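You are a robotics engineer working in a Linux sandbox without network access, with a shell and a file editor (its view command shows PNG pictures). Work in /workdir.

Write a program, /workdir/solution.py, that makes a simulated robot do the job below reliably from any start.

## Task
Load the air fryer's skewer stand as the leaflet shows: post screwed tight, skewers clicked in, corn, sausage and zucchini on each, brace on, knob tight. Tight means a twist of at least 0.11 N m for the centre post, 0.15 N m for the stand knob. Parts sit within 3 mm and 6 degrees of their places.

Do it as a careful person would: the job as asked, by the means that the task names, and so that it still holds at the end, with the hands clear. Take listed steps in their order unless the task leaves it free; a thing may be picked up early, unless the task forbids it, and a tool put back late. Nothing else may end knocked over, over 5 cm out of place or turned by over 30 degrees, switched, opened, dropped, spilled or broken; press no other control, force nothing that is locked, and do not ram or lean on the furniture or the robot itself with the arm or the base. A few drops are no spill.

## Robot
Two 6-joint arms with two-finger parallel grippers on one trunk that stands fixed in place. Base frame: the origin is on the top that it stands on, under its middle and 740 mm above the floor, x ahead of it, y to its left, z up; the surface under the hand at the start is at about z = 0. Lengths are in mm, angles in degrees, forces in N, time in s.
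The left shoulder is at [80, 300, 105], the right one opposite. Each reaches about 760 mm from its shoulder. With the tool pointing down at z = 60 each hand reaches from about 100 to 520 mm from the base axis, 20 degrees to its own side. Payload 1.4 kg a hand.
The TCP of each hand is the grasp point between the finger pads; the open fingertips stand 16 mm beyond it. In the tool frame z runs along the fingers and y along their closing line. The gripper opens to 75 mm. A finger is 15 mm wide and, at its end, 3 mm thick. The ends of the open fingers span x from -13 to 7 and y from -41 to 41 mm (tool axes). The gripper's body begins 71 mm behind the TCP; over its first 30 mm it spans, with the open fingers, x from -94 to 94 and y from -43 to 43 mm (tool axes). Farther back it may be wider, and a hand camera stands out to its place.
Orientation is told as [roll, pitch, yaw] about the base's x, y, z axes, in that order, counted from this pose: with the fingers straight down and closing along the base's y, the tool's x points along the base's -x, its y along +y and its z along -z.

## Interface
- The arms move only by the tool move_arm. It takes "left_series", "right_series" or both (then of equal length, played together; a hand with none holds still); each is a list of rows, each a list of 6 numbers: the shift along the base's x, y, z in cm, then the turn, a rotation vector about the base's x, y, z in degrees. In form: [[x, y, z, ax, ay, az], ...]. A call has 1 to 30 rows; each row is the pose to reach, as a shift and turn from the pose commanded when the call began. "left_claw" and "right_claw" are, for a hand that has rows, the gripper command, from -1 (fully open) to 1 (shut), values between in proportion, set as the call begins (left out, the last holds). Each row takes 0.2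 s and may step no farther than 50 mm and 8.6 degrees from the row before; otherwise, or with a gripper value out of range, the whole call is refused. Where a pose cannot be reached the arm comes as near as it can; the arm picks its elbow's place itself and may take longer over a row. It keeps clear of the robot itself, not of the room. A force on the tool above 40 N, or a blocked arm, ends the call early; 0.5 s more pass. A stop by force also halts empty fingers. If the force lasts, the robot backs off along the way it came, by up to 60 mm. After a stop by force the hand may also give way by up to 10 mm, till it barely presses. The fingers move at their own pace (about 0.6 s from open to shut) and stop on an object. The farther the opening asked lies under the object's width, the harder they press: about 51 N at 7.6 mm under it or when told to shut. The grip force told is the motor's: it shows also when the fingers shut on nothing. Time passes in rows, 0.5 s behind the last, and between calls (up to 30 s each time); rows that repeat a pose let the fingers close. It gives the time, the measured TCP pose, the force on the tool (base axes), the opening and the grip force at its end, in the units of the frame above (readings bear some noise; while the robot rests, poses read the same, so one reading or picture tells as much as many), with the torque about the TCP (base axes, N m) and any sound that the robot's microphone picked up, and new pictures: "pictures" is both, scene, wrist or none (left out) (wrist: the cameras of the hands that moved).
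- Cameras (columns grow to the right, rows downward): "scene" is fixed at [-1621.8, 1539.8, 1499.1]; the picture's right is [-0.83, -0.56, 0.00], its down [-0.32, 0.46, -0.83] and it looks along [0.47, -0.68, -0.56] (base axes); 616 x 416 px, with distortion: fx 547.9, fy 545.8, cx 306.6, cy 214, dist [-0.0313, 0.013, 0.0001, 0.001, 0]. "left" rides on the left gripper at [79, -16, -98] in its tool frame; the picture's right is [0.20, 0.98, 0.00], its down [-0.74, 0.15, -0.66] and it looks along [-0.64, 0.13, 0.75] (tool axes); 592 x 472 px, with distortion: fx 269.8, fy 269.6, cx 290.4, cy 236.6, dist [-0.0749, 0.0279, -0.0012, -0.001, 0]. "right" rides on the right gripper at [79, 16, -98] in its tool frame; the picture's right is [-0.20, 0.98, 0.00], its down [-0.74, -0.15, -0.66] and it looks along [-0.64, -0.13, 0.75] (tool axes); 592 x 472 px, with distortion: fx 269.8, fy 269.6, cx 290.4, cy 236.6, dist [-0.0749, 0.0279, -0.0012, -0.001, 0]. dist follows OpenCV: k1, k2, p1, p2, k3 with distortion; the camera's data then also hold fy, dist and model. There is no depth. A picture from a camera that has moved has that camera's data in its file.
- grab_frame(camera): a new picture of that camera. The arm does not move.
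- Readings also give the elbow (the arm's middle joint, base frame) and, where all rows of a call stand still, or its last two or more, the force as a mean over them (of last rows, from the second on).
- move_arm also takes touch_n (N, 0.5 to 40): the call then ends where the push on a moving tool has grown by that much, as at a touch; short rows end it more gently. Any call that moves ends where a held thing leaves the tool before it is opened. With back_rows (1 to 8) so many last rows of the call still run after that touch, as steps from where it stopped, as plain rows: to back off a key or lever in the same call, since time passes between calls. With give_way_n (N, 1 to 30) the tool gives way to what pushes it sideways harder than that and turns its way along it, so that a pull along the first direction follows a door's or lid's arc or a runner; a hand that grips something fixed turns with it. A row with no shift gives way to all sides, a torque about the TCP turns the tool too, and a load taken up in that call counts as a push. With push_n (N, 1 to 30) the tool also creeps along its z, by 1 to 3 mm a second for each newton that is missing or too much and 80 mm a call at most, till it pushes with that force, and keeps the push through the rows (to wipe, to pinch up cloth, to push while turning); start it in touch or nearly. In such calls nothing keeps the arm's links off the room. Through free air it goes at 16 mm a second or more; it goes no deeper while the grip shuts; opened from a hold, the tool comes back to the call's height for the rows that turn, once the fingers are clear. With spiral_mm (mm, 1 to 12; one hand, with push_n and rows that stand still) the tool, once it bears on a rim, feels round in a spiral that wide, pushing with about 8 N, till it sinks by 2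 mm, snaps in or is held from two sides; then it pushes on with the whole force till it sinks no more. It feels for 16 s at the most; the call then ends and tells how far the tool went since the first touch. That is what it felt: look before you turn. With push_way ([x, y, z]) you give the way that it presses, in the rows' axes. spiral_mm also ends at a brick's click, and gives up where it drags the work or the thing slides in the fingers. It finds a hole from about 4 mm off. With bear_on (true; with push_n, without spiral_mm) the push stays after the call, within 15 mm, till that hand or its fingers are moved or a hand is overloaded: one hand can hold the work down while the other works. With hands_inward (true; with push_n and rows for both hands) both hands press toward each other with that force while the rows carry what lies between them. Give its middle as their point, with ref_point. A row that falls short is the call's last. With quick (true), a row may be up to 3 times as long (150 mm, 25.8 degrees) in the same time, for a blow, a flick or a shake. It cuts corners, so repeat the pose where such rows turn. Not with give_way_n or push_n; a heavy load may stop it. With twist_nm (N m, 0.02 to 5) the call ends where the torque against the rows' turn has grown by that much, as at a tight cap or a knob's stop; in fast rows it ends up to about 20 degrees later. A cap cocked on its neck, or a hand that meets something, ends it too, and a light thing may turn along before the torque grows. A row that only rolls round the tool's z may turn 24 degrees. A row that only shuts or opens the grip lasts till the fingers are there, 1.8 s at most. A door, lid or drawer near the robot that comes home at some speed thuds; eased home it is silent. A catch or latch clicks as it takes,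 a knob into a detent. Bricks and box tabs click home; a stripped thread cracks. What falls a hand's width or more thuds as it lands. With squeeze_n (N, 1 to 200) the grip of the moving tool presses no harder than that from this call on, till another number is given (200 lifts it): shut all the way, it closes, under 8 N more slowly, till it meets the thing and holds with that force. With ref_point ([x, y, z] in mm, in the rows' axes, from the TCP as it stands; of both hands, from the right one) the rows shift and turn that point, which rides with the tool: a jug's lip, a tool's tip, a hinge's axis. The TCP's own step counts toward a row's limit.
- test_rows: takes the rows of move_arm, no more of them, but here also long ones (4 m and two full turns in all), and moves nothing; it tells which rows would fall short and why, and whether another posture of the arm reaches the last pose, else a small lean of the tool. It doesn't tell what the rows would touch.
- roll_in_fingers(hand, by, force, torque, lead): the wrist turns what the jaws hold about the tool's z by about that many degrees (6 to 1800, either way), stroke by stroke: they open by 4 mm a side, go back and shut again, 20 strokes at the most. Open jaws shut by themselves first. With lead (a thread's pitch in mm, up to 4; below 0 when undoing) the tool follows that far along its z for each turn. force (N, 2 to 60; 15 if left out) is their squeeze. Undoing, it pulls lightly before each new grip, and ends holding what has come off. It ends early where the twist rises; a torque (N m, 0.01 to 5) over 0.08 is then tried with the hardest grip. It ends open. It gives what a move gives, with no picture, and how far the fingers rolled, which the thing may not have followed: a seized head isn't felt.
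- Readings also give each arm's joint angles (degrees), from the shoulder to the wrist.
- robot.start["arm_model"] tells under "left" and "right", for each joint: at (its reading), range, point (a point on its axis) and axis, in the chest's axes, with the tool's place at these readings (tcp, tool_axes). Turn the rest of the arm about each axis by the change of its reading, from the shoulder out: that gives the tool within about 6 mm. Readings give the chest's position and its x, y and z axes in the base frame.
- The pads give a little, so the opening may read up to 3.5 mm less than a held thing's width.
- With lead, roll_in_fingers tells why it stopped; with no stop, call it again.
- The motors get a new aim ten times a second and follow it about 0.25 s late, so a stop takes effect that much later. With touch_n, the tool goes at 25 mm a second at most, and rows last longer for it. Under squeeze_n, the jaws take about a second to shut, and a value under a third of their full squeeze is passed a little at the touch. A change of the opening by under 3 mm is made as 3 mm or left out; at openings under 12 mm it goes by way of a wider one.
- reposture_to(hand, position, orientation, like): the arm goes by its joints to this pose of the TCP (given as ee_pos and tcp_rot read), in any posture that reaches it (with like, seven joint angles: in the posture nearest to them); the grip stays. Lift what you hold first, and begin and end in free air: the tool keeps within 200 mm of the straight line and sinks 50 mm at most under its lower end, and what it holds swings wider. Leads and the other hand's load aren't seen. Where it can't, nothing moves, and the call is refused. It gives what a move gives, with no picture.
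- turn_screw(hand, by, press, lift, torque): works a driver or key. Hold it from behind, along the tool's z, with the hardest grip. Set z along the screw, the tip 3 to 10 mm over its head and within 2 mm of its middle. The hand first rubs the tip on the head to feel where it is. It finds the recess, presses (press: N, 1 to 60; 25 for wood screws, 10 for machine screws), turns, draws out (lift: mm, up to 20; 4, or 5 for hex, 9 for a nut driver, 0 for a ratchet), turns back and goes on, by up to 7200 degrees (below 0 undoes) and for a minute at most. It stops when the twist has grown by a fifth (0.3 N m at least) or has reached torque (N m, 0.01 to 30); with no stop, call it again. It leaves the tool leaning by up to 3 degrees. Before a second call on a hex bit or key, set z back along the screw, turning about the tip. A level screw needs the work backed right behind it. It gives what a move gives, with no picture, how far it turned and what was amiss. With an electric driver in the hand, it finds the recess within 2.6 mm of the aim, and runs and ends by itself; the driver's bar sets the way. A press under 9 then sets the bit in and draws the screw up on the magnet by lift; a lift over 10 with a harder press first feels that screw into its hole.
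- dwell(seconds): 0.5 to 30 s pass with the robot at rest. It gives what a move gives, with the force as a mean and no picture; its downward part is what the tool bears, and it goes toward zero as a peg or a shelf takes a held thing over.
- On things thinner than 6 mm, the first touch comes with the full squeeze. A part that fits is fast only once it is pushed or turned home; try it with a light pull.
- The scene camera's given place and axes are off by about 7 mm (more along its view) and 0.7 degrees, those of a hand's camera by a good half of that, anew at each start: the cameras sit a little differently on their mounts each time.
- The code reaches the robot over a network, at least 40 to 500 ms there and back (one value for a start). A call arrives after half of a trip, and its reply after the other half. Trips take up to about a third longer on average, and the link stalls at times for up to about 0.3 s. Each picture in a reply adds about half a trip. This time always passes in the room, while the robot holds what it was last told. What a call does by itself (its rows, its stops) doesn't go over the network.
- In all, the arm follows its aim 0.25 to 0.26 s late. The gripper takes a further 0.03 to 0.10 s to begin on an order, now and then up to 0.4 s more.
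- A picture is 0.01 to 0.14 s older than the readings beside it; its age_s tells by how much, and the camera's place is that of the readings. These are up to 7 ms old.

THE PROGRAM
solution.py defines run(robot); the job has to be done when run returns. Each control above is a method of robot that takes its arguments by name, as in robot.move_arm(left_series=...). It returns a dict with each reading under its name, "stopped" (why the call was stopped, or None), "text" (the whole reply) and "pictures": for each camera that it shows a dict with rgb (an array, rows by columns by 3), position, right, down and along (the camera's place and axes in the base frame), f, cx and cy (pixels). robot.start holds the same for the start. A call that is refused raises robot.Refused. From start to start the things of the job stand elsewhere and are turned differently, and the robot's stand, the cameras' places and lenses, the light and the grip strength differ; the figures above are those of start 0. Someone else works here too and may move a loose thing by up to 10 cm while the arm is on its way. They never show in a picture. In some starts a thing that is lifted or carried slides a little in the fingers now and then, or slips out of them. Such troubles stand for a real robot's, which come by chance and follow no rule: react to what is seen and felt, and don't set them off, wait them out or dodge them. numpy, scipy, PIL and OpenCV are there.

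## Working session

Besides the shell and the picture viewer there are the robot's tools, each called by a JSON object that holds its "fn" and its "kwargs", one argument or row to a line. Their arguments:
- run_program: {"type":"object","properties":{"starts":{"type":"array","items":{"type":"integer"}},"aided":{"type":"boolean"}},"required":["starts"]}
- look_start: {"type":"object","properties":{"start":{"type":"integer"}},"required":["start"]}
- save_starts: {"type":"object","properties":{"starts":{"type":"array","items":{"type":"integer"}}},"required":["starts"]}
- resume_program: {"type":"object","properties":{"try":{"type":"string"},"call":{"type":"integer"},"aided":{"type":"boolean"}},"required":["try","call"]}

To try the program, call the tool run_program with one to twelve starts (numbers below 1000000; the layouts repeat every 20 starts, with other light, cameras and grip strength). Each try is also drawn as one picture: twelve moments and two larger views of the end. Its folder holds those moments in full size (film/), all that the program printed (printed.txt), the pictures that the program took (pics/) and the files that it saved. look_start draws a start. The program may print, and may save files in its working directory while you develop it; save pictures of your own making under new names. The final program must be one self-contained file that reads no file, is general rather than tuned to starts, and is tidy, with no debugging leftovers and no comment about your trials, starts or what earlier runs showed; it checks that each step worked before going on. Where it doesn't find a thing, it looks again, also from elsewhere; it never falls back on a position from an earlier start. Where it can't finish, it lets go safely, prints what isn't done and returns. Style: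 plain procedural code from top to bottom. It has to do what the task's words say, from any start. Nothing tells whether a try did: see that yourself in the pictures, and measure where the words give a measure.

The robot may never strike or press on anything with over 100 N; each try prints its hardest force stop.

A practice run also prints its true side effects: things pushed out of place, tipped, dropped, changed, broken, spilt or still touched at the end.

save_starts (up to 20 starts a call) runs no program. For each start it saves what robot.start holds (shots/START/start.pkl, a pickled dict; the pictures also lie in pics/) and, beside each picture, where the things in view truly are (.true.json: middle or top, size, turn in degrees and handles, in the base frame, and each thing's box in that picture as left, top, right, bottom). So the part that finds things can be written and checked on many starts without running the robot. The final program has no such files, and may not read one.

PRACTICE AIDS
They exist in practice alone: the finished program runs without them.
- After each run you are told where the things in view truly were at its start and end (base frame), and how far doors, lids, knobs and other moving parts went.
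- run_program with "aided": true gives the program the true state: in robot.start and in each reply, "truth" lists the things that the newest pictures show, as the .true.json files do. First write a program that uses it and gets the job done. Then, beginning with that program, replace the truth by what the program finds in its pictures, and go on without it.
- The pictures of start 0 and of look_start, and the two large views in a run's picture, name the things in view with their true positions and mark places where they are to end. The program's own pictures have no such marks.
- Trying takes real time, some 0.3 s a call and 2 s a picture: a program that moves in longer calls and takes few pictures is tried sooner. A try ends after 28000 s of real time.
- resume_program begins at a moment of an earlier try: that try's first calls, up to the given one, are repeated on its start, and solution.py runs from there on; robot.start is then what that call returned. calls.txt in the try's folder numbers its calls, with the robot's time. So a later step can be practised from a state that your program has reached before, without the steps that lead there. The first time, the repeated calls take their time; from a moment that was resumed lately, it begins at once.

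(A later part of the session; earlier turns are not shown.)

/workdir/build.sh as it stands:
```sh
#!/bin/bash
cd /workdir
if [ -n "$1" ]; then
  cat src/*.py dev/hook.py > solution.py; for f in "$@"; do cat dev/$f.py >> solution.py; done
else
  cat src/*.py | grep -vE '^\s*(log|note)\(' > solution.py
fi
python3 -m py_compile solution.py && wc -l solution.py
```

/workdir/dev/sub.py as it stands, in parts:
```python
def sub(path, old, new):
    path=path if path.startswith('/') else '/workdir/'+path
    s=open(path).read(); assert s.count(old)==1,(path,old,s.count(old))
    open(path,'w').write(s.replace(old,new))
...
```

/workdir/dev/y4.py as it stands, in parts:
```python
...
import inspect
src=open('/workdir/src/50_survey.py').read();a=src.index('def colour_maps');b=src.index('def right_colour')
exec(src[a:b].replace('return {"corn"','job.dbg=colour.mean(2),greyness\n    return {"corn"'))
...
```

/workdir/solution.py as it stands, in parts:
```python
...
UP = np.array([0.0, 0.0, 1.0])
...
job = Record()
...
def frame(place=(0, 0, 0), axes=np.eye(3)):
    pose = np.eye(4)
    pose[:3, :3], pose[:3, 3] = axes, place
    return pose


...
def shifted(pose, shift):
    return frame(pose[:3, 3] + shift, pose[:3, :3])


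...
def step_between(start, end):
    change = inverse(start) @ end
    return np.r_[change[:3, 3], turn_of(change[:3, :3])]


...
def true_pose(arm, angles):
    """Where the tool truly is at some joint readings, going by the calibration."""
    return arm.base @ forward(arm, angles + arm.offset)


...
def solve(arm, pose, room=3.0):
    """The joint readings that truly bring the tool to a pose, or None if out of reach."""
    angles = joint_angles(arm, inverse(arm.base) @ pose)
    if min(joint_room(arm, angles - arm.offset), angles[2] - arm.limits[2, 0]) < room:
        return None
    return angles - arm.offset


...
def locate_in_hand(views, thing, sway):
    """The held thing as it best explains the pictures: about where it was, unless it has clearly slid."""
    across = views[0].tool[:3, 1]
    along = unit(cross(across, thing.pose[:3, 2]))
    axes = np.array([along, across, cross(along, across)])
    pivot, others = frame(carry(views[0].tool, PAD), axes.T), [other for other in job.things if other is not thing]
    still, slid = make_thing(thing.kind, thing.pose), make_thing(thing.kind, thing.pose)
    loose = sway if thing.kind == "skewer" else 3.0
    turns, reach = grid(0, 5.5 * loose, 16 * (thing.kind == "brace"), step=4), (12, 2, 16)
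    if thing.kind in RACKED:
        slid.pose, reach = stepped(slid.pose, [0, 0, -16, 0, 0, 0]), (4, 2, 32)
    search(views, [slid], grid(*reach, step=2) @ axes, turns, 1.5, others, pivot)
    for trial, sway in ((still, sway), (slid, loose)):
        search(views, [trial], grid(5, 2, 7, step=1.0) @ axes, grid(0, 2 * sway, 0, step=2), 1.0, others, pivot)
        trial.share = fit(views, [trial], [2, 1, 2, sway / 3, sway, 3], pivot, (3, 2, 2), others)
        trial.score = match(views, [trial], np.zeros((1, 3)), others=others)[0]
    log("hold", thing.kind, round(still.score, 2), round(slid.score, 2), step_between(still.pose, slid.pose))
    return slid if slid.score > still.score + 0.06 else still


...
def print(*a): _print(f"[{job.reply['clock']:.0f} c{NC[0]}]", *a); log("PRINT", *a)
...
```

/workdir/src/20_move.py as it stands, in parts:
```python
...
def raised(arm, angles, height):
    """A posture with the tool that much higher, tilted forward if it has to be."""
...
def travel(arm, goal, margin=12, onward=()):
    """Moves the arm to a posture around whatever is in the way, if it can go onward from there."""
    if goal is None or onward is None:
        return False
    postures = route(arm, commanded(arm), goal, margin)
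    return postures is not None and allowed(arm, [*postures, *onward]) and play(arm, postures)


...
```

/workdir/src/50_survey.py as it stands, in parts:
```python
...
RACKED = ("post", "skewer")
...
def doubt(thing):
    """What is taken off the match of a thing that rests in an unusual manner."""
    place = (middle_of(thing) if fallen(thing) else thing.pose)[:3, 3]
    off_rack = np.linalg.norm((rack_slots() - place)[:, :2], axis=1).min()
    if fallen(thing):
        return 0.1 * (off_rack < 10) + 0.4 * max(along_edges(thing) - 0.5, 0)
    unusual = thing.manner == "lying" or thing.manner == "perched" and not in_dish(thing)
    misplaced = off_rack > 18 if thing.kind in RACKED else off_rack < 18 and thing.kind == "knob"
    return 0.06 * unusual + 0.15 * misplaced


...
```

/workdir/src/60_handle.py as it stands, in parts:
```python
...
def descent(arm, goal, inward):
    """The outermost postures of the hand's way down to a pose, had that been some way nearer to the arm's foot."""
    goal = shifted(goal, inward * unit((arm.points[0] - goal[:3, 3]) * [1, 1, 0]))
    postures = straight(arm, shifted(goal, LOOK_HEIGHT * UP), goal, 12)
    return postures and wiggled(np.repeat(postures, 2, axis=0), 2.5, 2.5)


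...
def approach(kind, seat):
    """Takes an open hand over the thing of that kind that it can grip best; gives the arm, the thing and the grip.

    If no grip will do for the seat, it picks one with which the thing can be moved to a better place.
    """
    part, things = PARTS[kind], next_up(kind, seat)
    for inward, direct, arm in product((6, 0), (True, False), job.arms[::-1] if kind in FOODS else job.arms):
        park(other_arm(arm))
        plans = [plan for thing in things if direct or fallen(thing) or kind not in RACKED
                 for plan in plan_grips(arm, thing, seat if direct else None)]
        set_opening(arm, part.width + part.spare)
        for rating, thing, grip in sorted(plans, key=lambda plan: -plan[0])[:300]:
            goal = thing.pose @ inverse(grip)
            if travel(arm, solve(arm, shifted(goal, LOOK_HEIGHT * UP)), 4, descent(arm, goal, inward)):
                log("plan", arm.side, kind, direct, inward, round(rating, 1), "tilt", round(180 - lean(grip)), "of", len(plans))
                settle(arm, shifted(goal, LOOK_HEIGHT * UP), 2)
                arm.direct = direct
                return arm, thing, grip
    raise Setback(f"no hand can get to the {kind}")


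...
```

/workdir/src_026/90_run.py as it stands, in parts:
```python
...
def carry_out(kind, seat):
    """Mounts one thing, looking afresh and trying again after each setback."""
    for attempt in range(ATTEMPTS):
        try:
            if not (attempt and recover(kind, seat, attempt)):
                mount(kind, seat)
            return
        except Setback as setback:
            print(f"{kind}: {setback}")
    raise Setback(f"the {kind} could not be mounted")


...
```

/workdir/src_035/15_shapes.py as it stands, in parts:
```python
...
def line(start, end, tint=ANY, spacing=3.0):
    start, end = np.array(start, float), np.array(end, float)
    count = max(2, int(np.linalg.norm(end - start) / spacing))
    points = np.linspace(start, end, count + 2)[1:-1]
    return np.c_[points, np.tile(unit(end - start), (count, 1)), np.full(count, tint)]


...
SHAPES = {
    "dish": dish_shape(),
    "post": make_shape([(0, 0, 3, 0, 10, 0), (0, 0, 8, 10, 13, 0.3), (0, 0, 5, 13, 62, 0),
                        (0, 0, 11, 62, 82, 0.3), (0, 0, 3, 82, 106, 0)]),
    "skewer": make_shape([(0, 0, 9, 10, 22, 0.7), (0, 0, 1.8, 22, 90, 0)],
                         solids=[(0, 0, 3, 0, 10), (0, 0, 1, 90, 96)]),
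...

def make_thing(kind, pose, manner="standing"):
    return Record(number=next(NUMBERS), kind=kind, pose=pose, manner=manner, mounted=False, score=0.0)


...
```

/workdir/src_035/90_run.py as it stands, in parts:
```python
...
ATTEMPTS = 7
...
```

```bash
cd /workdir && cat src/70_mount.py src/90_run.py; cat dev/hook.py dev/f1.py
```

```text
# ---------------------------------------------------------------- seating things

def lower(arm, seat, start, end, pace):
    """Lets the held thing down over its seat; gives the height that it came to."""
    glide(arm, holding_at(arm, seat, start), holding_at(arm, seat, end), pace)
    return offset_from(arm, seat)[2]


def enter(arm, seat):
    """Lowers the held thing into its hole or on to its pin, trying round about if it lands on the rim.

    Gives the seat, shifted to where the thing went in.
    """
    entry, drift = PARTS[arm.held.kind].entry, np.zeros(3)
    for attempt in range(8):
        beside = shifted(seat, -drift if attempt < 2 else 2.8 * ring(6)[attempt - 2])
        aim(arm, beside)
        settle(arm, holding_at(arm, beside, entry + 2))
        height = lower(arm, beside, entry + 2, entry - 9, 0.7)
        if entry - 3.5 < height < entry - 1:
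            height = lower(arm, beside, entry - 9, entry - 12, 0.25)
        log("enter", offset_from(arm, seat), state(arm))
        if height < entry - 3.2 and holds(arm):
            return beside
        drift = ((tool_pose(arm) - holding_at(arm, beside, 0))[:3, 3] * [0.7, 0.7, 0]).clip(-2, 2)
        lower(arm, beside, entry - 9, entry + 6, 2)
    raise Setback(f"the {arm.held.kind} did not go in")


def click(arm, seat):
    """Presses the skewer straight down, harder and harder, until it snaps in."""
    for force in (6, 11, 16, 20, 24, 28, 32):
        resting = posture_for(arm, holding_at(arm, seat, offset_from(arm, seat)[2]))
        pressing = resting + deflection(arm, resting, -force * UP, (job.dish.pose @ seat)[:3, 3])
        moved = play(arm, wiggled(np.linspace(commanded(arm), pressing, 5)[1:], 2.3, 2.0) + [pressing])
        log("push", force, offset_from(arm, seat), state(arm))
        if "snap" in job.heard or not moved:
            break
    play(arm, list(np.linspace(commanded(arm), resting, 4)[1:]) + fading(resting, 4))
    expect("snap" in job.heard, "the skewer did not click in")


def twist(arm):
    """The torque against a clockwise turn; the joints' friction adds up to 0.16 N m to it."""
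    return job.reply[arm.side + "_ft_torque"][2]


def swing(arm, seat, start, end, height, pace):
    """Postures that turn the hand about the seat's axis from one heading to another."""
    headings = np.linspace(start, end, 2 + int(abs(end - start) / pace))[1:]
    return [posture_for(arm, holding_at(arm, seat, height, heading)) for heading in headings]


def tighten(arm, seat, height, last):
    """Turns on in small steps; true once the twist stays well above what is asked."""
    heading, twists = offset_from(arm, seat)[5], [0.0]
    for heading in np.arange(heading - 3, max(heading - 40, last), -2.0):
        play(arm, swing(arm, seat, heading, heading, height - 6, 2))
        twists.append(twist(arm) - TIGHT[arm.held.kind])
        log("more", round(twist(arm), 2), offset_from(arm, seat), state(arm))
        if min(twists[-2:]) > 0.25 or min(twists[-5:]) > 0.18:
            return True
    return False


def screw(arm, seat):
    """Turns the held thing clockwise, stroke by stroke, until it is tight right at the start of a stroke."""
    free = rate_seat(arm, arm.held.kind, seat, arm.grip) > 0
    first = 10.0 * np.argmin([*free[1:10], False])
    last = max(-10.0 * np.argmin([*free[:-15:-1], False]), first - 160)
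    expect(first - last > 30, f"there is no room to turn the {arm.held.kind}")
    heading, turned, top = 0.0, 0.0, offset_from(arm, seat)[2]
    log("strokes", first, last)
    while turned < 9 * 360:
        height = max(top - turned / 360, 0)
        met = not play(arm, swing(arm, seat, heading, last, height - 6, 6), twist_nm=0.12) or twist(arm) > 0.24
        log("turn", met, round(turned), round(twist(arm), 2), offset_from(arm, seat), state(arm))
        tight = met and tighten(arm, seat, height, last)
        turned, heading = turned + max(heading - offset_from(arm, seat)[5], 10), offset_from(arm, seat)[5]
        if tight or heading < last + 30:
            play(arm, swing(arm, seat, heading, heading, height, 6))
            if tight and heading > first - 45:
                return True
            set_opening(arm, PARTS[arm.held.kind].width + 10)
            back = swing(arm, seat, heading, first, height, 7)
            play(arm, back + fading(back[-1], 4))
            set_opening(arm, 0)
            expect(holds(arm), f"the {arm.held.kind} is not between the fingers")
            heading = first
    return False


def fasten(arm, seat):
    """Brings the entered thing home in the way that it needs, and lets go of it."""
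    thing = arm.held
    park(other_arm(arm))
    if thing.kind == "skewer":
        click(arm, seat)
    elif thing.kind not in TIGHT:
        lower(arm, seat, PARTS[thing.kind].entry - 9, 6, 3)
        height = lower(arm, seat, 6, -5, 1.0)
        log("down", offset_from(arm, seat), state(arm))
        expect(height < 9, f"the {thing.kind} does not go all the way down")
    try:
        job.fastened = thing.kind not in TIGHT or screw(arm, seat)
    finally:
        let_go(arm)
        job.things.remove(thing)


def inspect(views, kind, seat):
    """Notes what the pictures show in the seat; true if a thing of that kind is down in it and was fastened."""
    expect(measure_stand(views[0]) > 0.4, "the stand is not where it was")
    views[1:] = map(place_by_stand, views[1:])
    job.things = [thing for thing in job.things if thing not in known(kind) or not in_seat(thing, seat)]
    thing = locate_in_seat(views, kind, seat, job.things)
    share = fit(views, [thing], [1, 1, 2, 0.5, 0.5, 1], others=job.things)
    height, heading = step_between(job.dish.pose @ seat, thing.pose)[[2, 5]]
    note("inspect", views, [thing], share, thing.score, height)
    if share > 0.3 and thing.score > 0.2:
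        job.things.append(thing)
        if job.fastened if kind in FASTENED else height < 7 and abs(heading) < 10:
            thing.mounted, thing.pose = True, job.dish.pose @ seat
    return thing.mounted


def mount(kind, seat):
    """Takes a thing of that kind, or goes on with the one in hand, and fixes it in its seat.

    False if the thing had to be let go on the way, to be taken with a better grip.
    """
    job.heard, job.fastened, entered = "", False, False
    arm = next((arm for arm in job.arms if arm.held), None)
    if arm is None:
        arm = take_hold(kind, seat)
        entered = kind in FASTENED and in_seat(arm.held, seat)
        if not entered:
            lift(arm, seat)
    if entered:
        seated = stepped(seat, [0, 0, 0, 0, 0, offset_from(arm, seat)[5]])
    else:
        turned = line_up(arm, seat) if arm.direct else None
        if turned is None:
            set_aside(arm)
            return False
        seated = enter(arm, turned)
        if kind in FASTENED and not firm(kind, arm.grip):
            let_go(arm)
            return False
    fasten(arm, seated)
    expect(inspect([take_view(arm)], kind, seat), f"the {kind} is not home")
    return True


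# ---------------------------------------------------------------- the job

ATTEMPTS = 7


def wake(robot):
    job.robot, job.reply, job.heard, job.random = robot, robot.start, "", np.random.default_rng(0)
    job.arms = job.left, job.right = make_arm("left"), make_arm("right")
    job.things = [make_thing("unseen", frame())]
    job.fixed = np.vstack([skin(0, 0, 60, 0, 400)] + [skin(*arm.points[0][:2], 45, 0, 130) for arm in job.arms])[::7]
    for arm in job.arms:
        play(arm, sweep(arm, commanded(arm), commanded(arm) + [0, -30, 10, 0, 0, 0], 20))


def prepare():
    """Calibrates both arms on the dish and finds all things on the table."""
    job.things, job.last_seen, dishes = [make_thing("unseen", frame())], [], []
    for arm in job.arms:
        park(other_arm(arm))
        dishes.append(calibrate(arm))
    job.dish = make_thing("dish", align_arms(dishes))
    job.things.append(job.dish)
    views, dishes = survey(), []
    for arm in job.arms:
        park(other_arm(arm))
        dishes.append(refine_calibration(arm))
    job.dish.pose = align_arms(dishes)
    for view in views:
        place_view(view)
    forget_loose()
    read_table(views)


def draw_out():
    """Takes both hands straight up out of the work, with whatever they still hold."""
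    call("dwell", seconds=2)
    for arm in job.arms:
        if arm.held and not holds(arm):
            let_go(arm)
        rise(arm, 140 - tool_pose(arm)[2, 3] + (35 if arm.held else 0))


def get_ready():
    """Prepares for the job, from the beginning again after each setback."""
    for _ in range(4):
        try:
            return prepare()
        except Setback as setback:
            print(f"getting ready: {setback}")
            draw_out()
    raise Setback("the arms could not be made ready")


def recover(kind, seat):
    """Draws the hands out of the work and looks afresh; tells whether the seat turns out to be filled."""
    draw_out()
    for arm in job.arms:
        if arm.held and job.attempt % 3 == 0 and kind not in RACKED:
            set_aside(arm)
        arm.sway = 3.0 if job.attempt > 1 else arm.sway
    for arm in job.arms:
        park(arm)
    free = job.right if job.left.held else job.left
    if other_arm(free).held:
        find_stand(free)
        return False
    forget_loose()
    job.things.append(make_thing("unseen", frame()))
    find_stand(free)
    awaited, views = make_thing(kind, job.dish.pose @ seat), []
    for _ in range(2):
        watch(free, awaited, (middle_of(awaited) - views[0].pose)[:3, 3] if views else UP)
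        views.append(take_view(free))
    filled = inspect(views, kind, seat)
    survey(min(25 * (job.attempt - 1), 75))
    return filled


def carry_out(kind, seat):
    """Mounts one thing, looking afresh and trying again after each setback."""
    for job.attempt in range(ATTEMPTS):
        try:
            if job.attempt and recover(kind, seat) or any(mount(kind, seat) for _ in range(3)):
                return
        except Setback as setback:
            print(f"{kind}: {setback}")
    raise Setback(f"the {kind} could not be mounted")


def stand_back():
    """Sets down whatever is held and takes both hands clear."""
    for arm in job.arms:
        with suppress(Setback):
            if arm.held:
                put_back(arm) if holds(arm) else let_go(arm)
            rise(arm, 140 - tool_pose(arm)[2, 3])
            park(arm)


def run(robot):
    steps = [("post", np.zeros(3))] + [(kind, spoke) for kind in ("skewer", *FOODS) for spoke in SPOKES]
    steps += [("brace", np.zeros(3)), ("knob", np.zeros(3))]
    try:
        wake(robot)
        get_ready()
        while steps:
            kind, place = steps[0]
            carry_out(kind, frame(place + PARTS[kind].seat * UP))
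            steps.pop(0)
        print("The skewer stand is loaded.")
    except Setback as setback:
        print(f"Stopped: {setback}. Not mounted: {', '.join(kind for kind, _ in steps)}.")
    stand_back()


# ================================================================ DEV
import pickle, time
np.set_printoptions(linewidth=200, suppress=True, precision=2)
LOGF = open("log.txt", "w")
VIEWS = []
VIEWF = open("stream.pkl", "wb")
import resource
def mem(): return resource.getrusage(resource.RUSAGE_SELF).ru_maxrss // 1024
def log(*a):
    LOGF.write(f"[{job.reply['clock']:.0f} c{NC[0]}] " + " ".join(map(str, a)) + "\n"); LOGF.flush()
NC = [0]
TAG = [""]
_call = call
def call(control, **k):
    r = _call(control, **k); NC[0] += 1
    extra = {a: b for a, b in r.items() if a not in job.robot.start and "mean force" not in a and "joints allow" not in a and "stops so far" not in a}
    lines = [l for l in r["text"].split("\n") if l.split(":")[0] not in r]
    if r["stopped"] or extra or lines: log("  !!", control, r["stopped"], extra, lines)
    return r
_allowed = allowed
def allowed(arm, postures, *a):
    real = job.robot; said = []
    class R:
        Refused = real.Refused
        def test_rows(s, **k):
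            try: r = real.test_rows(**k)
            except real.Refused as e: said.append(str(e)); raise
            said.append(r["text"]); return r
    job.robot = R(); NC[0] += 1
    try: r = _allowed(arm, postures, *a)
    finally: job.robot = real
    if not r: log("  not allowed", len(postures), postures[0], postures[-1], said[0][:260])
    return r
def take_view(arm):
    r = job.robot.grab_frame(camera=arm.side); NC[0] += 1
    v = make_view(arm, r["pictures"][arm.side], read_angles(arm), opening(arm))
    v.truth = r.get("truth"); job.truth = v.truth
    v.rec = dict(side=arm.side, pic=v.lens, angles=v.angles, width=v.width, truth=v.truth, tag=TAG[0], call=NC[0], offset=arm.offset.copy(), base=arm.base.copy(), mount=arm.mount.copy(),
                 things=[(t.kind, t.pose.copy(), t.mounted, t is arm.held) for t in job.things])
    pickle.dump(v.rec, VIEWF); VIEWF.flush(); VIEWS.append(dict(truth=v.truth))
    return v
def dump():
    pickle.dump(dict(start={k: v for k, v in job.robot.start.items()},  cal={a.side: (a.offset, a.mount, a.base) for a in job.arms}), open("views.pkl", "wb"))
KIND = {"drip dish": "dish", "centre post": "post", "skewer": "skewer", "corn wheel": "corn", "sausage piece": "sausage", "zucchini round": "zucchini", "three-armed brace": "brace", "stand knob": "knob"}
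def from_truth(lists):
    out = []
    for T in lists:
        for t in T or []:
            k = KIND.get(t["name"]) or ("leaflet" if "leaflet" in t["name"] else None)
            if k is None or k == "dish": continue
            c = np.array(t["centre"], float); c[2] -= t["size"][2] / 2
            p = frame(c, turn([0, 0, t["yaw"] + 90]))
            if k == "leaflet": p = stepped(p, [-96, 0, 0, 0, 0, 0])
            out = [o for o in out if not (o.kind == k and np.linalg.norm(o.pose[:3, 3] - p[:3, 3]) < 15)] + [make_thing(k, p)]
    return out
def truth_things():
    L = [job.robot.start["truth"]] + [v["truth"] for v in VIEWS]
    d = [t for T in L for t in T if t["name"] == "drip dish"][0]
    C = frame([0, 0, 0], turn([0, 0, (heading_of(job.dish.pose) - d["yaw"] - 90 + 60) % 120 - 60]))
    C[:2, 3] = job.dish.pose[:2, 3] - (C[:3, :3] @ d["centre"])[:2]
    job.C = C
    out = from_truth(L)
    for t in out:
        if t.kind == "brace": t.pose = stepped(t.pose, [-13, 0, 0, 0, 0, 0])
    for name in ("vegetable board", "skewer board"):
        t = [t for T in L for t in T if t["name"] == name][0]
        out.append(make_thing(name, frame([*t["centre"][:2], 0], turn([0, 0, t["yaw"] + 90]))))
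    for t in out: t.pose = C @ t.pose
    return out
def checkpoint(name):
    st = {k: v for k, v in vars(job).items() if k not in ("robot",)}
    pickle.dump((st, job.robot.start, NC[0]), open(f"ck_{name}.pkl", "wb")); log("CHECKPOINT", name, "call", NC[0])
def restore(robot, path):
    global NUMBERS
    st, start, NC[0] = pickle.load(open(path, "rb"))
    job.last_seen = []; vars(job).update(st); job.reply = dict(job.reply, **robot.start); NUMBERS = counter(100000 + 1000 * NC[0])
    class R:
        def __getattr__(s, k): return start if k == "start" else getattr(robot, k)
    job.robot = R()
def snap(view, things, name, sc=3):
    im = (255 * (view.lens["rgb"][:, :, ::-1] / 255.) ** .7).astype("uint8"); im = cv2.resize(im, None, fx=sc, fy=sc, interpolation=cv2.INTER_CUBIC)
    U = (project(view, outline(view, things, [t for t in job.things if t not in things])[:, :3]) + .5) * sc - .5
    for u in U: cv2.circle(im, tuple(np.round(u * 16).astype(int)), 12, (0, 0, 255), -1, cv2.LINE_AA, 4)
    c = project(view, cloud_of(things).mean(0)) * sc; w = 900 if len(things) > 1 or things[0].kind in ("dish", "brace") else 600
    x, y = int(np.clip(c[0] - w / 2, 0, im.shape[1] - w)), int(np.clip(c[1] - w / 2, 0, im.shape[0] - w))
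    cv2.imwrite(f"s{view.rec['call']:04d}_{name.replace(' ', '_')}.jpg", cv2.resize(im[y:y + w, x:x + w], (600, 600), interpolation=cv2.INTER_AREA))
def true_of(thing):
    T = [t for t in job.truth or [] if KIND.get(t["name"]) == thing.kind]
    if not T or not hasattr(job, "C"): return ""
    c = carry(inverse(job.C), cloud_of([thing]).mean(0)); t = min(T, key=lambda t: np.linalg.norm(t["centre"] - c))
    return f"| true {carry(job.C, t['centre']).round()} z {t['foot_top_z'][0]} tilt {t['tilt']} yaw {t['yaw']}"
def set_C():
    D = [t for v in VIEWS for t in v["truth"] or [] if t["name"] == "drip dish"]
    if D:
        d = D[-1]; C = frame([0, 0, 0], turn([0, 0, (heading_of(job.dish.pose) - d["yaw"] - 90 + 60) % 120 - 60]))
        C[:2, 3] = job.dish.pose[:2, 3] - (C[:3, :3] @ d["centre"])[:2]; job.C = C
def note(name, views, things, *a):
    if name == "survey":
        set_C(); job.truth = [t for v in views for t in v.truth or []]
        for t in things:
            if not t.mounted: log("  SURVEY", t.kind, round(float(t.score), 2), t.pose[:3, 3], f"lean {lean(t.pose):.0f}", true_of(t))
        return
    log(name, things[0].kind, *[round(float(x), 2) for x in a], things[0].pose[:3, 3], f"lean {lean(things[0].pose):.1f} h {heading_of(things[0].pose):.1f}", true_of(things[0]))
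    for v in views if isinstance(views, list) else [views]: snap(v, things, name)
def state(arm, ref=None):
    r = job.reply; s = arm.side; t = tool_pose(arm)
    out = f"dq {commanded(arm) - read_angles(arm)} F {r[s + '_wrist_force']} T {r[s + '_ft_torque']} w {r[s + '_gripper_width']} g {r[s + '_gripper_force']}"
    if ref is not None and arm.grip is not None: out = f"part {step_between(ref, t @ arm.grip)} " + out
    return out
def jtorque(arm):
    q = read_angles(arm); ch = links(arm, q); tcp = forward(arm, q)[:3, 3]
    F = np.array(job.reply[arm.side + "_wrist_force"]); T = np.array(job.reply[arm.side + "_ft_torque"])
    return np.array([-(l[:3, :3] @ ax) @ (cross(tcp - carry(l, o), F) / 1000 + T) for l, ax, o in zip(ch, arm.axes, arm.points)])

T0 = time.time()
_mount, _recover, _run, _print = mount, recover, run, print
def print(*a): _print(f"[{job.reply['clock']:.0f} c{NC[0]}]", *a); log("PRINT", *a)
def mount(kind, seat):
    job.pending = (kind, seat); checkpoint(f"{NC[0]:04d}_mount_{kind}"); log("real", round(time.time() - T0), "mem", mem()); return _mount(kind, seat)
def recover(kind, seat):
    job.pending = (kind, seat); checkpoint(f"{NC[0]:04d}_recover_{kind}"); return _recover(kind, seat)
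def run(robot):
    try: _run(robot)
    except Exception:
        import traceback; log(traceback.format_exc()); _print("EXC", traceback.format_exc()[-400:])
    finally: dump(); log("real", round(time.time() - T0))
```

```bash
cd /workdir && python3 - <<'E'
exec(open('dev/sub.py').read())
sub('src/50_survey.py','''    misplaced = off_rack > 18 if thing.kind in RACKED else off_rack < 18 and thing.kind == "knob"
    return 0.06 * unusual + 0.15 * misplaced
''','''    if thing.kind in RACKED:
        return 0.06 * unusual + 0.15 * (off_rack > 18)
    return 0.06 * unusual + 0.25 * (off_rack < 18 and thing.kind == "knob")
''')
E
cp solution.py /tmp/solution_dev_last.py; ./build.sh; awk 'length>120 {print FILENAME": "FNR": "length": "$0}' solution.py; cat dev/names.py; python3 dev/names.py -s; cat dev/f1.py
```

```text
2034 solution.py
solution.py: 485: 122:     slabs = [(inverse(thing.pose @ frame(middle)), half) for thing in things for middle, half in SHAPES[thing.kind].slabs]
solution.py: 540: 130:     detours += [[raised(arm, start, 30), raised(arm, (start + goal) / 2 + job.random.normal(0, 1, 6) * [15, 20, 20, 0, 0, 0], 60),
solution.py: 700: 121:                 ends = [[x + radius * np.cos(angle), y + radius * np.sin(angle), z] for z in (low + bevel, high - bevel)]
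solution.py: 927: 123:         steps = np.array([step_between(dish, true_pose(arm, angles) @ arm.mount @ seen) for angles, seen in arm.sightings])
solution.py: 1587: 122:     if not any(travel(arm, solve(arm, shifted(goal, height * UP)), 2, descent(arm, goal, 0)) for height in (35, 70, 110)):
import ast,builtins,sys,symtable
src=open('/workdir/solution.py').read();top=symtable.symtable(src,'s','exec')
defined={s.get_name() for s in top.get_symbols() if s.is_assigned() or s.is_imported()}|set(dir(builtins))
used=set()
def walk(t):
    for s in t.get_symbols():
        if s.is_global() and s.is_referenced():
            used.add(s.get_name())
            if s.get_name() not in defined: print('undefined',s.get_name(),'in',t.get_name())
        if t.get_type()=='function' and s.is_local() and s.get_name() in defined-set(dir(builtins)) and '-s' in sys.argv: print('shadow',s.get_name(),'in',t.get_name())
        if t.get_type()=='function' and s.is_local() and not s.is_referenced() and s.get_name()!='_' and not any(s.get_name() in c.get_identifiers() for c in t.get_children()) and '-s' in sys.argv: print('unused local',s.get_name(),'in',t.get_name())
    for c in t.get_children(): walk(c)
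walk(top)
print('unused',sorted(defined-used-set(dir(builtins))))
shadow swing in joint_angles
unused local force in deflection
unused local point in deflection
shadow y in circle
unused local x in skin
shadow y in skin
unused local y in skin
unused local wall in skin
shadow y in make_shape
shadow y in dish_shape
unused local outward in brace_shape
unused local side in brace_shape
shadow y in brace_shape
unused local ys in box
unused local zs in box
shadow y in box
unused local width in gripper_solids
unused local side in gripper_solids
shadow y in gripper_solids
unused local grip in held_solids
unused local x in held_solids
shadow y in held_solids
unused local y in held_solids
unused local radius in held_solids
unused local .0 in genexpr
unused local arm in sweep
unused local start in sweep
unused local end in sweep
unused local arm in straight
unused local .0 in genexpr
unused local without in surroundings
unused local .0 in genexpr
shadow y in through_lens
shadow y in behind_thing
shadow y in top_view
shadow y in outline
unused local angle in outline
unused local .0 in genexpr
unused local things in match
unused local shifts in match
unused local blur in match
unused local others in match
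unused local step in grid
unused local .0 in genexpr
unused local dish in misfit
shadow y in motions
shadow swing in motions
shadow y in right_colour
shadow y in blobs
unused local distance in resting_poses
unused local .0 in genexpr
unused local kind in known
unused local others in find_loose
unused local .0 in genexpr
unused local .0 in genexpr
unused local .0 in genexpr
unused local .0 in genexpr
unused local seat in rate_seat
unused local grip in rate_seat
unused local solids in rate_seat
unused local around in rate_seat
unused local ratings in rate_mounting
unused local centred in plan_setting_down
unused local heading in plan_setting_down
unused local .0 in genexpr
unused local seat in next_up
unused local rating in approach
unused local .0 in genexpr
unused local eye in in_sight
unused local points in in_sight
unused local arm in swing
unused local seat in swing
unused local height in swing
unused local .0 in genexpr
unused local .0 in genexpr
unused local .0 in genexpr
unused ['run']

T0 = time.time()
_mount, _recover, _run, _print = mount, recover, run, print
def print(*a): _print(f"[{job.reply['clock']:.0f} c{NC[0]}]", *a); log("PRINT", *a)
def mount(kind, seat):
    job.pending = (kind, seat); checkpoint(f"{NC[0]:04d}_mount_{kind}"); log("real", round(time.time() - T0), "mem", mem()); return _mount(kind, seat)
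def recover(kind, seat):
    job.pending = (kind, seat); checkpoint(f"{NC[0]:04d}_recover_{kind}"); return _recover(kind, seat)
def run(robot):
    try: _run(robot)
    except Exception:
        import traceback; log(traceback.format_exc()); _print("EXC", traceback.format_exc()[-400:])
    finally: dump(); log("real", round(time.time() - T0))
```

```bash
cd /workdir && cat > dev/names.py <<'E'
import ast,builtins,re
src=open('/workdir/solution.py').read();tree=ast.parse(src)
top=set()
for n in tree.body:
    if isinstance(n,(ast.FunctionDef,ast.ClassDef)): top.add(n.name)
    elif isinstance(n,ast.Assign): top|={m.id for t in n.targets for m in ast.walk(t) if isinstance(m,ast.Name)}
    elif isinstance(n,(ast.Import,ast.ImportFrom)): top|={(a.asname or a.name) for a in n.names}
loads={m.id for m in ast.walk(tree) if isinstance(m,ast.Name) and isinstance(m.ctx,ast.Load)}
print('unused globals',sorted(top-loads))
for f in tree.body:
    if isinstance(f,ast.FunctionDef):
        st={m.id for m in ast.walk(f) if isinstance(m,ast.Name) and isinstance(m.ctx,ast.Store)}|{m.arg for m in ast.walk(f) if isinstance(m,ast.arg)}|{m.name for m in ast.walk(f) if isinstance(m,(ast.FunctionDef,ast.ExceptHandler)) and m is not f and m.name}
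        ld={m.id for m in ast.walk(f) if isinstance(m,ast.Name) and isinstance(m.ctx,ast.Load)}
        for k,v in (('unused',st-ld-{'_'}),('shadow',st&(top|set(dir(builtins)))-{'_'}),('undefined',ld-st-top-set(dir(builtins)))):
            if v: print(k,f.name,sorted(v))
attrs_store={m.attr for m in ast.walk(tree) if isinstance(m,ast.Attribute) and isinstance(m.ctx,ast.Store)}|{k.arg for m in ast.walk(tree) if isinstance(m,ast.Call) and getattr(m.func,'id','')=='Record' for k in m.keywords}
attrs_load={m.attr for m in ast.walk(tree) if isinstance(m,ast.Attribute) and isinstance(m.ctx,ast.Load)}
print('attrs never read',sorted(attrs_store-attrs_load))
for i,l in enumerate(src.split('\n')):
    if len(l)>120 or l!=l.rstrip(): print('line',i+1,len(l))
E
python3 dev/names.py; python3 -m pyflakes solution.py 2>&1 | head; python3 -m pycodestyle --version
```

```text
unused globals ['run']
shadow joint_angles ['swing']
shadow align_arms ['swing']
unused approach ['rating']
attrs never read ['number']
line 485 122
line 540 130
line 700 121
line 927 123
line 1587 122
python3.13: No module named pyflakes
python3.13: No module named pycodestyle
```

```bash
cd /workdir && python3 - <<'E'
exec(open('dev/sub.py').read())
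import re
s=open('src/20_move.py').read()
if not s.startswith('\n'): open('src/20_move.py','w').write('\n\n'+s)
sub('src/20_move.py','''    slabs = [(inverse(thing.pose @ frame(middle)), half) for thing in things for middle, half in SHAPES[thing.kind].slabs]
''','''    slabs = [(inverse(thing.pose @ frame(middle)), half)
             for thing in things for middle, half in SHAPES[thing.kind].slabs]
''')
sub('src/20_move.py','''    detours += [[raised(arm, start, 30), raised(arm, (start + goal) / 2 + job.random.normal(0, 1, 6) * [15, 20, 20, 0, 0, 0], 60),
                 raised(arm, goal, 30)] for _ in range(25)]
''','''    for aside in job.random.normal(0, 1, (25, 6)) * [15, 20, 20, 0, 0, 0]:
        detours.append([raised(arm, start, 30), raised(arm, (start + goal) / 2 + aside, 60), raised(arm, goal, 30)])
''')
sub('src/30_see.py','''                ends = [[x + radius * np.cos(angle), y + radius * np.sin(angle), z] for z in (low + bevel, high - bevel)]
                edges.append(line(*ends, spacing=2.5))
''','''                flank = x + radius * np.cos(angle), y + radius * np.sin(angle)
                edges.append(line([*flank, low + bevel], [*flank, high - bevel], spacing=2.5))
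''')
sub('src/40_calibrate.py','''        steps = np.array([step_between(dish, true_pose(arm, angles) @ arm.mount @ seen) for angles, seen in arm.sightings])
''','''        steps = np.array([step_between(dish, true_pose(arm, angles) @ arm.mount @ seen)
                          for angles, seen in arm.sightings])
''')
sub('src/60_handle.py','''    if not any(travel(arm, solve(arm, shifted(goal, height * UP)), 2, descent(arm, goal, 0)) for height in (35, 70, 110)):
''','''    onward = descent(arm, goal, 0)
    if not any(travel(arm, solve(arm, shifted(goal, height * UP)), 2, onward) for height in (35, 70, 110)):
''')
sub('src/60_handle.py','''        for rating, thing, grip in sorted(plans''','''        for _, thing, grip in sorted(plans''')
sub('src/60_handle.py','''direct, inward, round(rating, 1), "tilt"''','''direct, inward, round(_, 1), "tilt"''')
s=open('src/70_mount.py').read(); s=re.sub(r'\bswing\(','stroke(',s); open('src/70_mount.py','w').write(s)
sub('src/90_run.py','''    for job.attempt in range(ATTEMPTS):
        try:
            if job.attempt and recover''','''    for attempt in range(ATTEMPTS):
        job.attempt = attempt
        try:
            if attempt and recover''')
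sub('src/15_shapes.py','''def make_thing(kind, pose, manner="standing"):
''','''def make_thing(kind, pose, manner="standing"):
    """A note of a thing; its number tells it from all others."""
''')
E
./build.sh; python3 dev/names.py; grep -n "swing(" dev/*.py | head; grep -n -B2 -A1 '^# ----' solution.py | head -80
```

```text
2041 solution.py
unused globals ['run']
attrs never read ['number']
dev/g2.py:13:        play(arm, swing(arm, seat, h, h, -6, 2)); tw = twist(arm); s = state(arm)
dev/g2.py:17:        play(arm, swing(arm, seat, h, h, 0, 6)); log("relaxed", twist(arm), tr(arm))
dev/g2.py:18:        set_opening(arm, 40); back = swing(arm, seat, h, 20, 0, 7); play(arm, back + fading(back[-1], 4)); set_opening(arm, 0)
dev/g2.py:20:        ok = play(arm, swing(arm, seat, 20, -9, -6, 1), twist_nm=limit)
40-
41-
42:# ---------------------------------------------------------------- poses
43-
--
104-
105-
106:# ---------------------------------------------------------------- arm kinematics
107-
--
222-
223-
224:# ---------------------------------------------------------------- shapes of the things
225-
--
376-
377-
378:# ---------------------------------------------------------------- moving
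379-
--
478-
479-
480:# ---------------------------------------------------------------- keeping clear of things
481-
--
594-
595-
596:# ---------------------------------------------------------------- pictures
597-
--
687-
688-
689:# ---------------------------------------------------------------- fitting outlines to pictures
690-
--
840-
841-
842:# ---------------------------------------------------------------- places to look from
843-
--
878-
879-
880:# ---------------------------------------------------------------- finding the dish, calibrating the arms
881-
--
1005-
1006-
1007:# ---------------------------------------------------------------- finding the loose things
1008-
--
1332-
1333-
1334:# ---------------------------------------------------------------- choosing a grip
1335-
--
1465-
1466-
1467:# ---------------------------------------------------------------- picking things up
1468-
--
1620-
1621-
1622:# ---------------------------------------------------------------- lining a held thing up with its seat
1623-
--
1779-
1780-
1781:# ---------------------------------------------------------------- seating things
1782-
--
1926-
1927-
1928:# ---------------------------------------------------------------- the job
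1929-
```

```bash
cd /workdir && export OMP_NUM_THREADS=1; timeout 570 python3 dev/v4.py 2 3 4 5 6 7 8
```

```text
2 55 n 15 min [('post', 0.37), ('knob', 0.43), ('skewer', 0.53)] rej [('post', 0.21, 87), ('knob', 0.20000000298023224, 0)] [3.6 0.6] []
3 60 n 15 min [('post', 0.44), ('skewer', 0.46), ('skewer', 0.48)] rej [('post', 0.2, 87), ('post', 0.19, 101)] [4.8 0. ] []
4 64 n 15 min [('post', 0.35), ('skewer', 0.47), ('skewer', 0.48)] rej [('skewer', 0.22, 96), ('post', 0.21, 73)] [6.3 0.3] []
5 46 n 15 min [('post', 0.39), ('sausage', 0.5), ('skewer', 0.51)] rej [('brace', 0.15, 0), ('post', 0.15, 73)] [7.6 3.2] []
6 62 n 15 min [('post', 0.37), ('skewer', 0.45), ('sausage', 0.48)] rej [('skewer', 0.24, 100), ('post', 0.21, 101)] [9.7 0.7] []
7 48 n 15 min [('post', 0.43), ('skewer', 0.55), ('skewer', 0.55)] rej [('post', 0.17, 73), ('brace', 0.12, 0)] [3.5 0.3] []
8 52 n 15 min [('post', 0.38), ('skewer', 0.52), ('skewer', 0.54)] rej [('brace', 0.14, 0), ('post', 0.09, 73)] [4.3 0. ] []
mem 398
```

```bash
cd /workdir && export OMP_NUM_THREADS=1; (timeout 560 python3 dev/v4.py 9 10 11 12 13 14 > /tmp/a.txt 2>&1 & timeout 560 python3 dev/v4.py 15 16 17 18 19 > /tmp/b.txt 2>&1; wait); cat /tmp/a.txt /tmp/b.txt; ./build.sh f1; rm -rf src_036; cp -r src src_036; df -h /workdir | tail -1
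```

```text
9 51 n 15 min [('post', 0.36), ('knob', 0.47), ('skewer', 0.48)] rej [('knob', 0.17, 0), ('knob', 0.10999999940395355, 18)] [8.  0.7] []
10 57 n 15 min [('skewer', 0.39), ('skewer', 0.4), ('post', 0.45)] rej [('post', 0.22, 87), ('post', 0.13, 87)] [5.8 0. ] []
11 55 n 15 min [('post', 0.44), ('skewer', 0.5), ('skewer', 0.51)] rej [('post', 0.22, 87), ('post', 0.17, 101)] [5.9 0.3] []
12 67 n 15 min [('post', 0.38), ('skewer', 0.43), ('skewer', 0.44)] rej [('post', 0.18, 101), ('brace', 0.13, 0)] [5.5 5. ] ['corn lean 0/14 dz -5']
13 72 n 15 min [('post', 0.36), ('sausage', 0.43), ('skewer', 0.45)] rej [('skewer', 0.2, 112), ('post', 0.12, 87)] [6.8 0.7] ['sausage lean 20/25 dz -1']
14 58 n 15 min [('post', 0.34), ('skewer', 0.46), ('skewer', 0.5)] rej [('post', 0.19, 87), ('brace', 0.03, 0)] [6.8 0. ] []
mem 396
15 67 n 15 min [('post', 0.44), ('skewer', 0.52), ('skewer', 0.54)] rej [('post', 0.19, 101), ('post', 0.19, 87)] [19.1  2.1] []
16 60 n 15 min [('post', 0.34), ('skewer', 0.48), ('skewer', 0.53)] rej [('skewer', 0.28, 64), ('post', 0.22, 101)] [2.6 0.7] []
17 45 n 15 min [('post', 0.4), ('skewer', 0.48), ('skewer', 0.49)] rej [('post', 0.23, 87), ('post', 0.18, 87)] [7. 0.] []
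18 69 n 15 min [('skewer', 0.39), ('post', 0.44), ('skewer', 0.48)] rej [('brace', 0.44, 3), ('post', 0.2, 87)] [4.8 0.6] []
19 53 n 15 min [('post', 0.42), ('skewer', 0.51), ('skewer', 0.52)] rej [('post', 0.22, 87), ('post', 0.16, 73)] [9.8 1.3] []
mem 395
2189 solution.py
/dev/vda        252G   22G   60G  27% /
```

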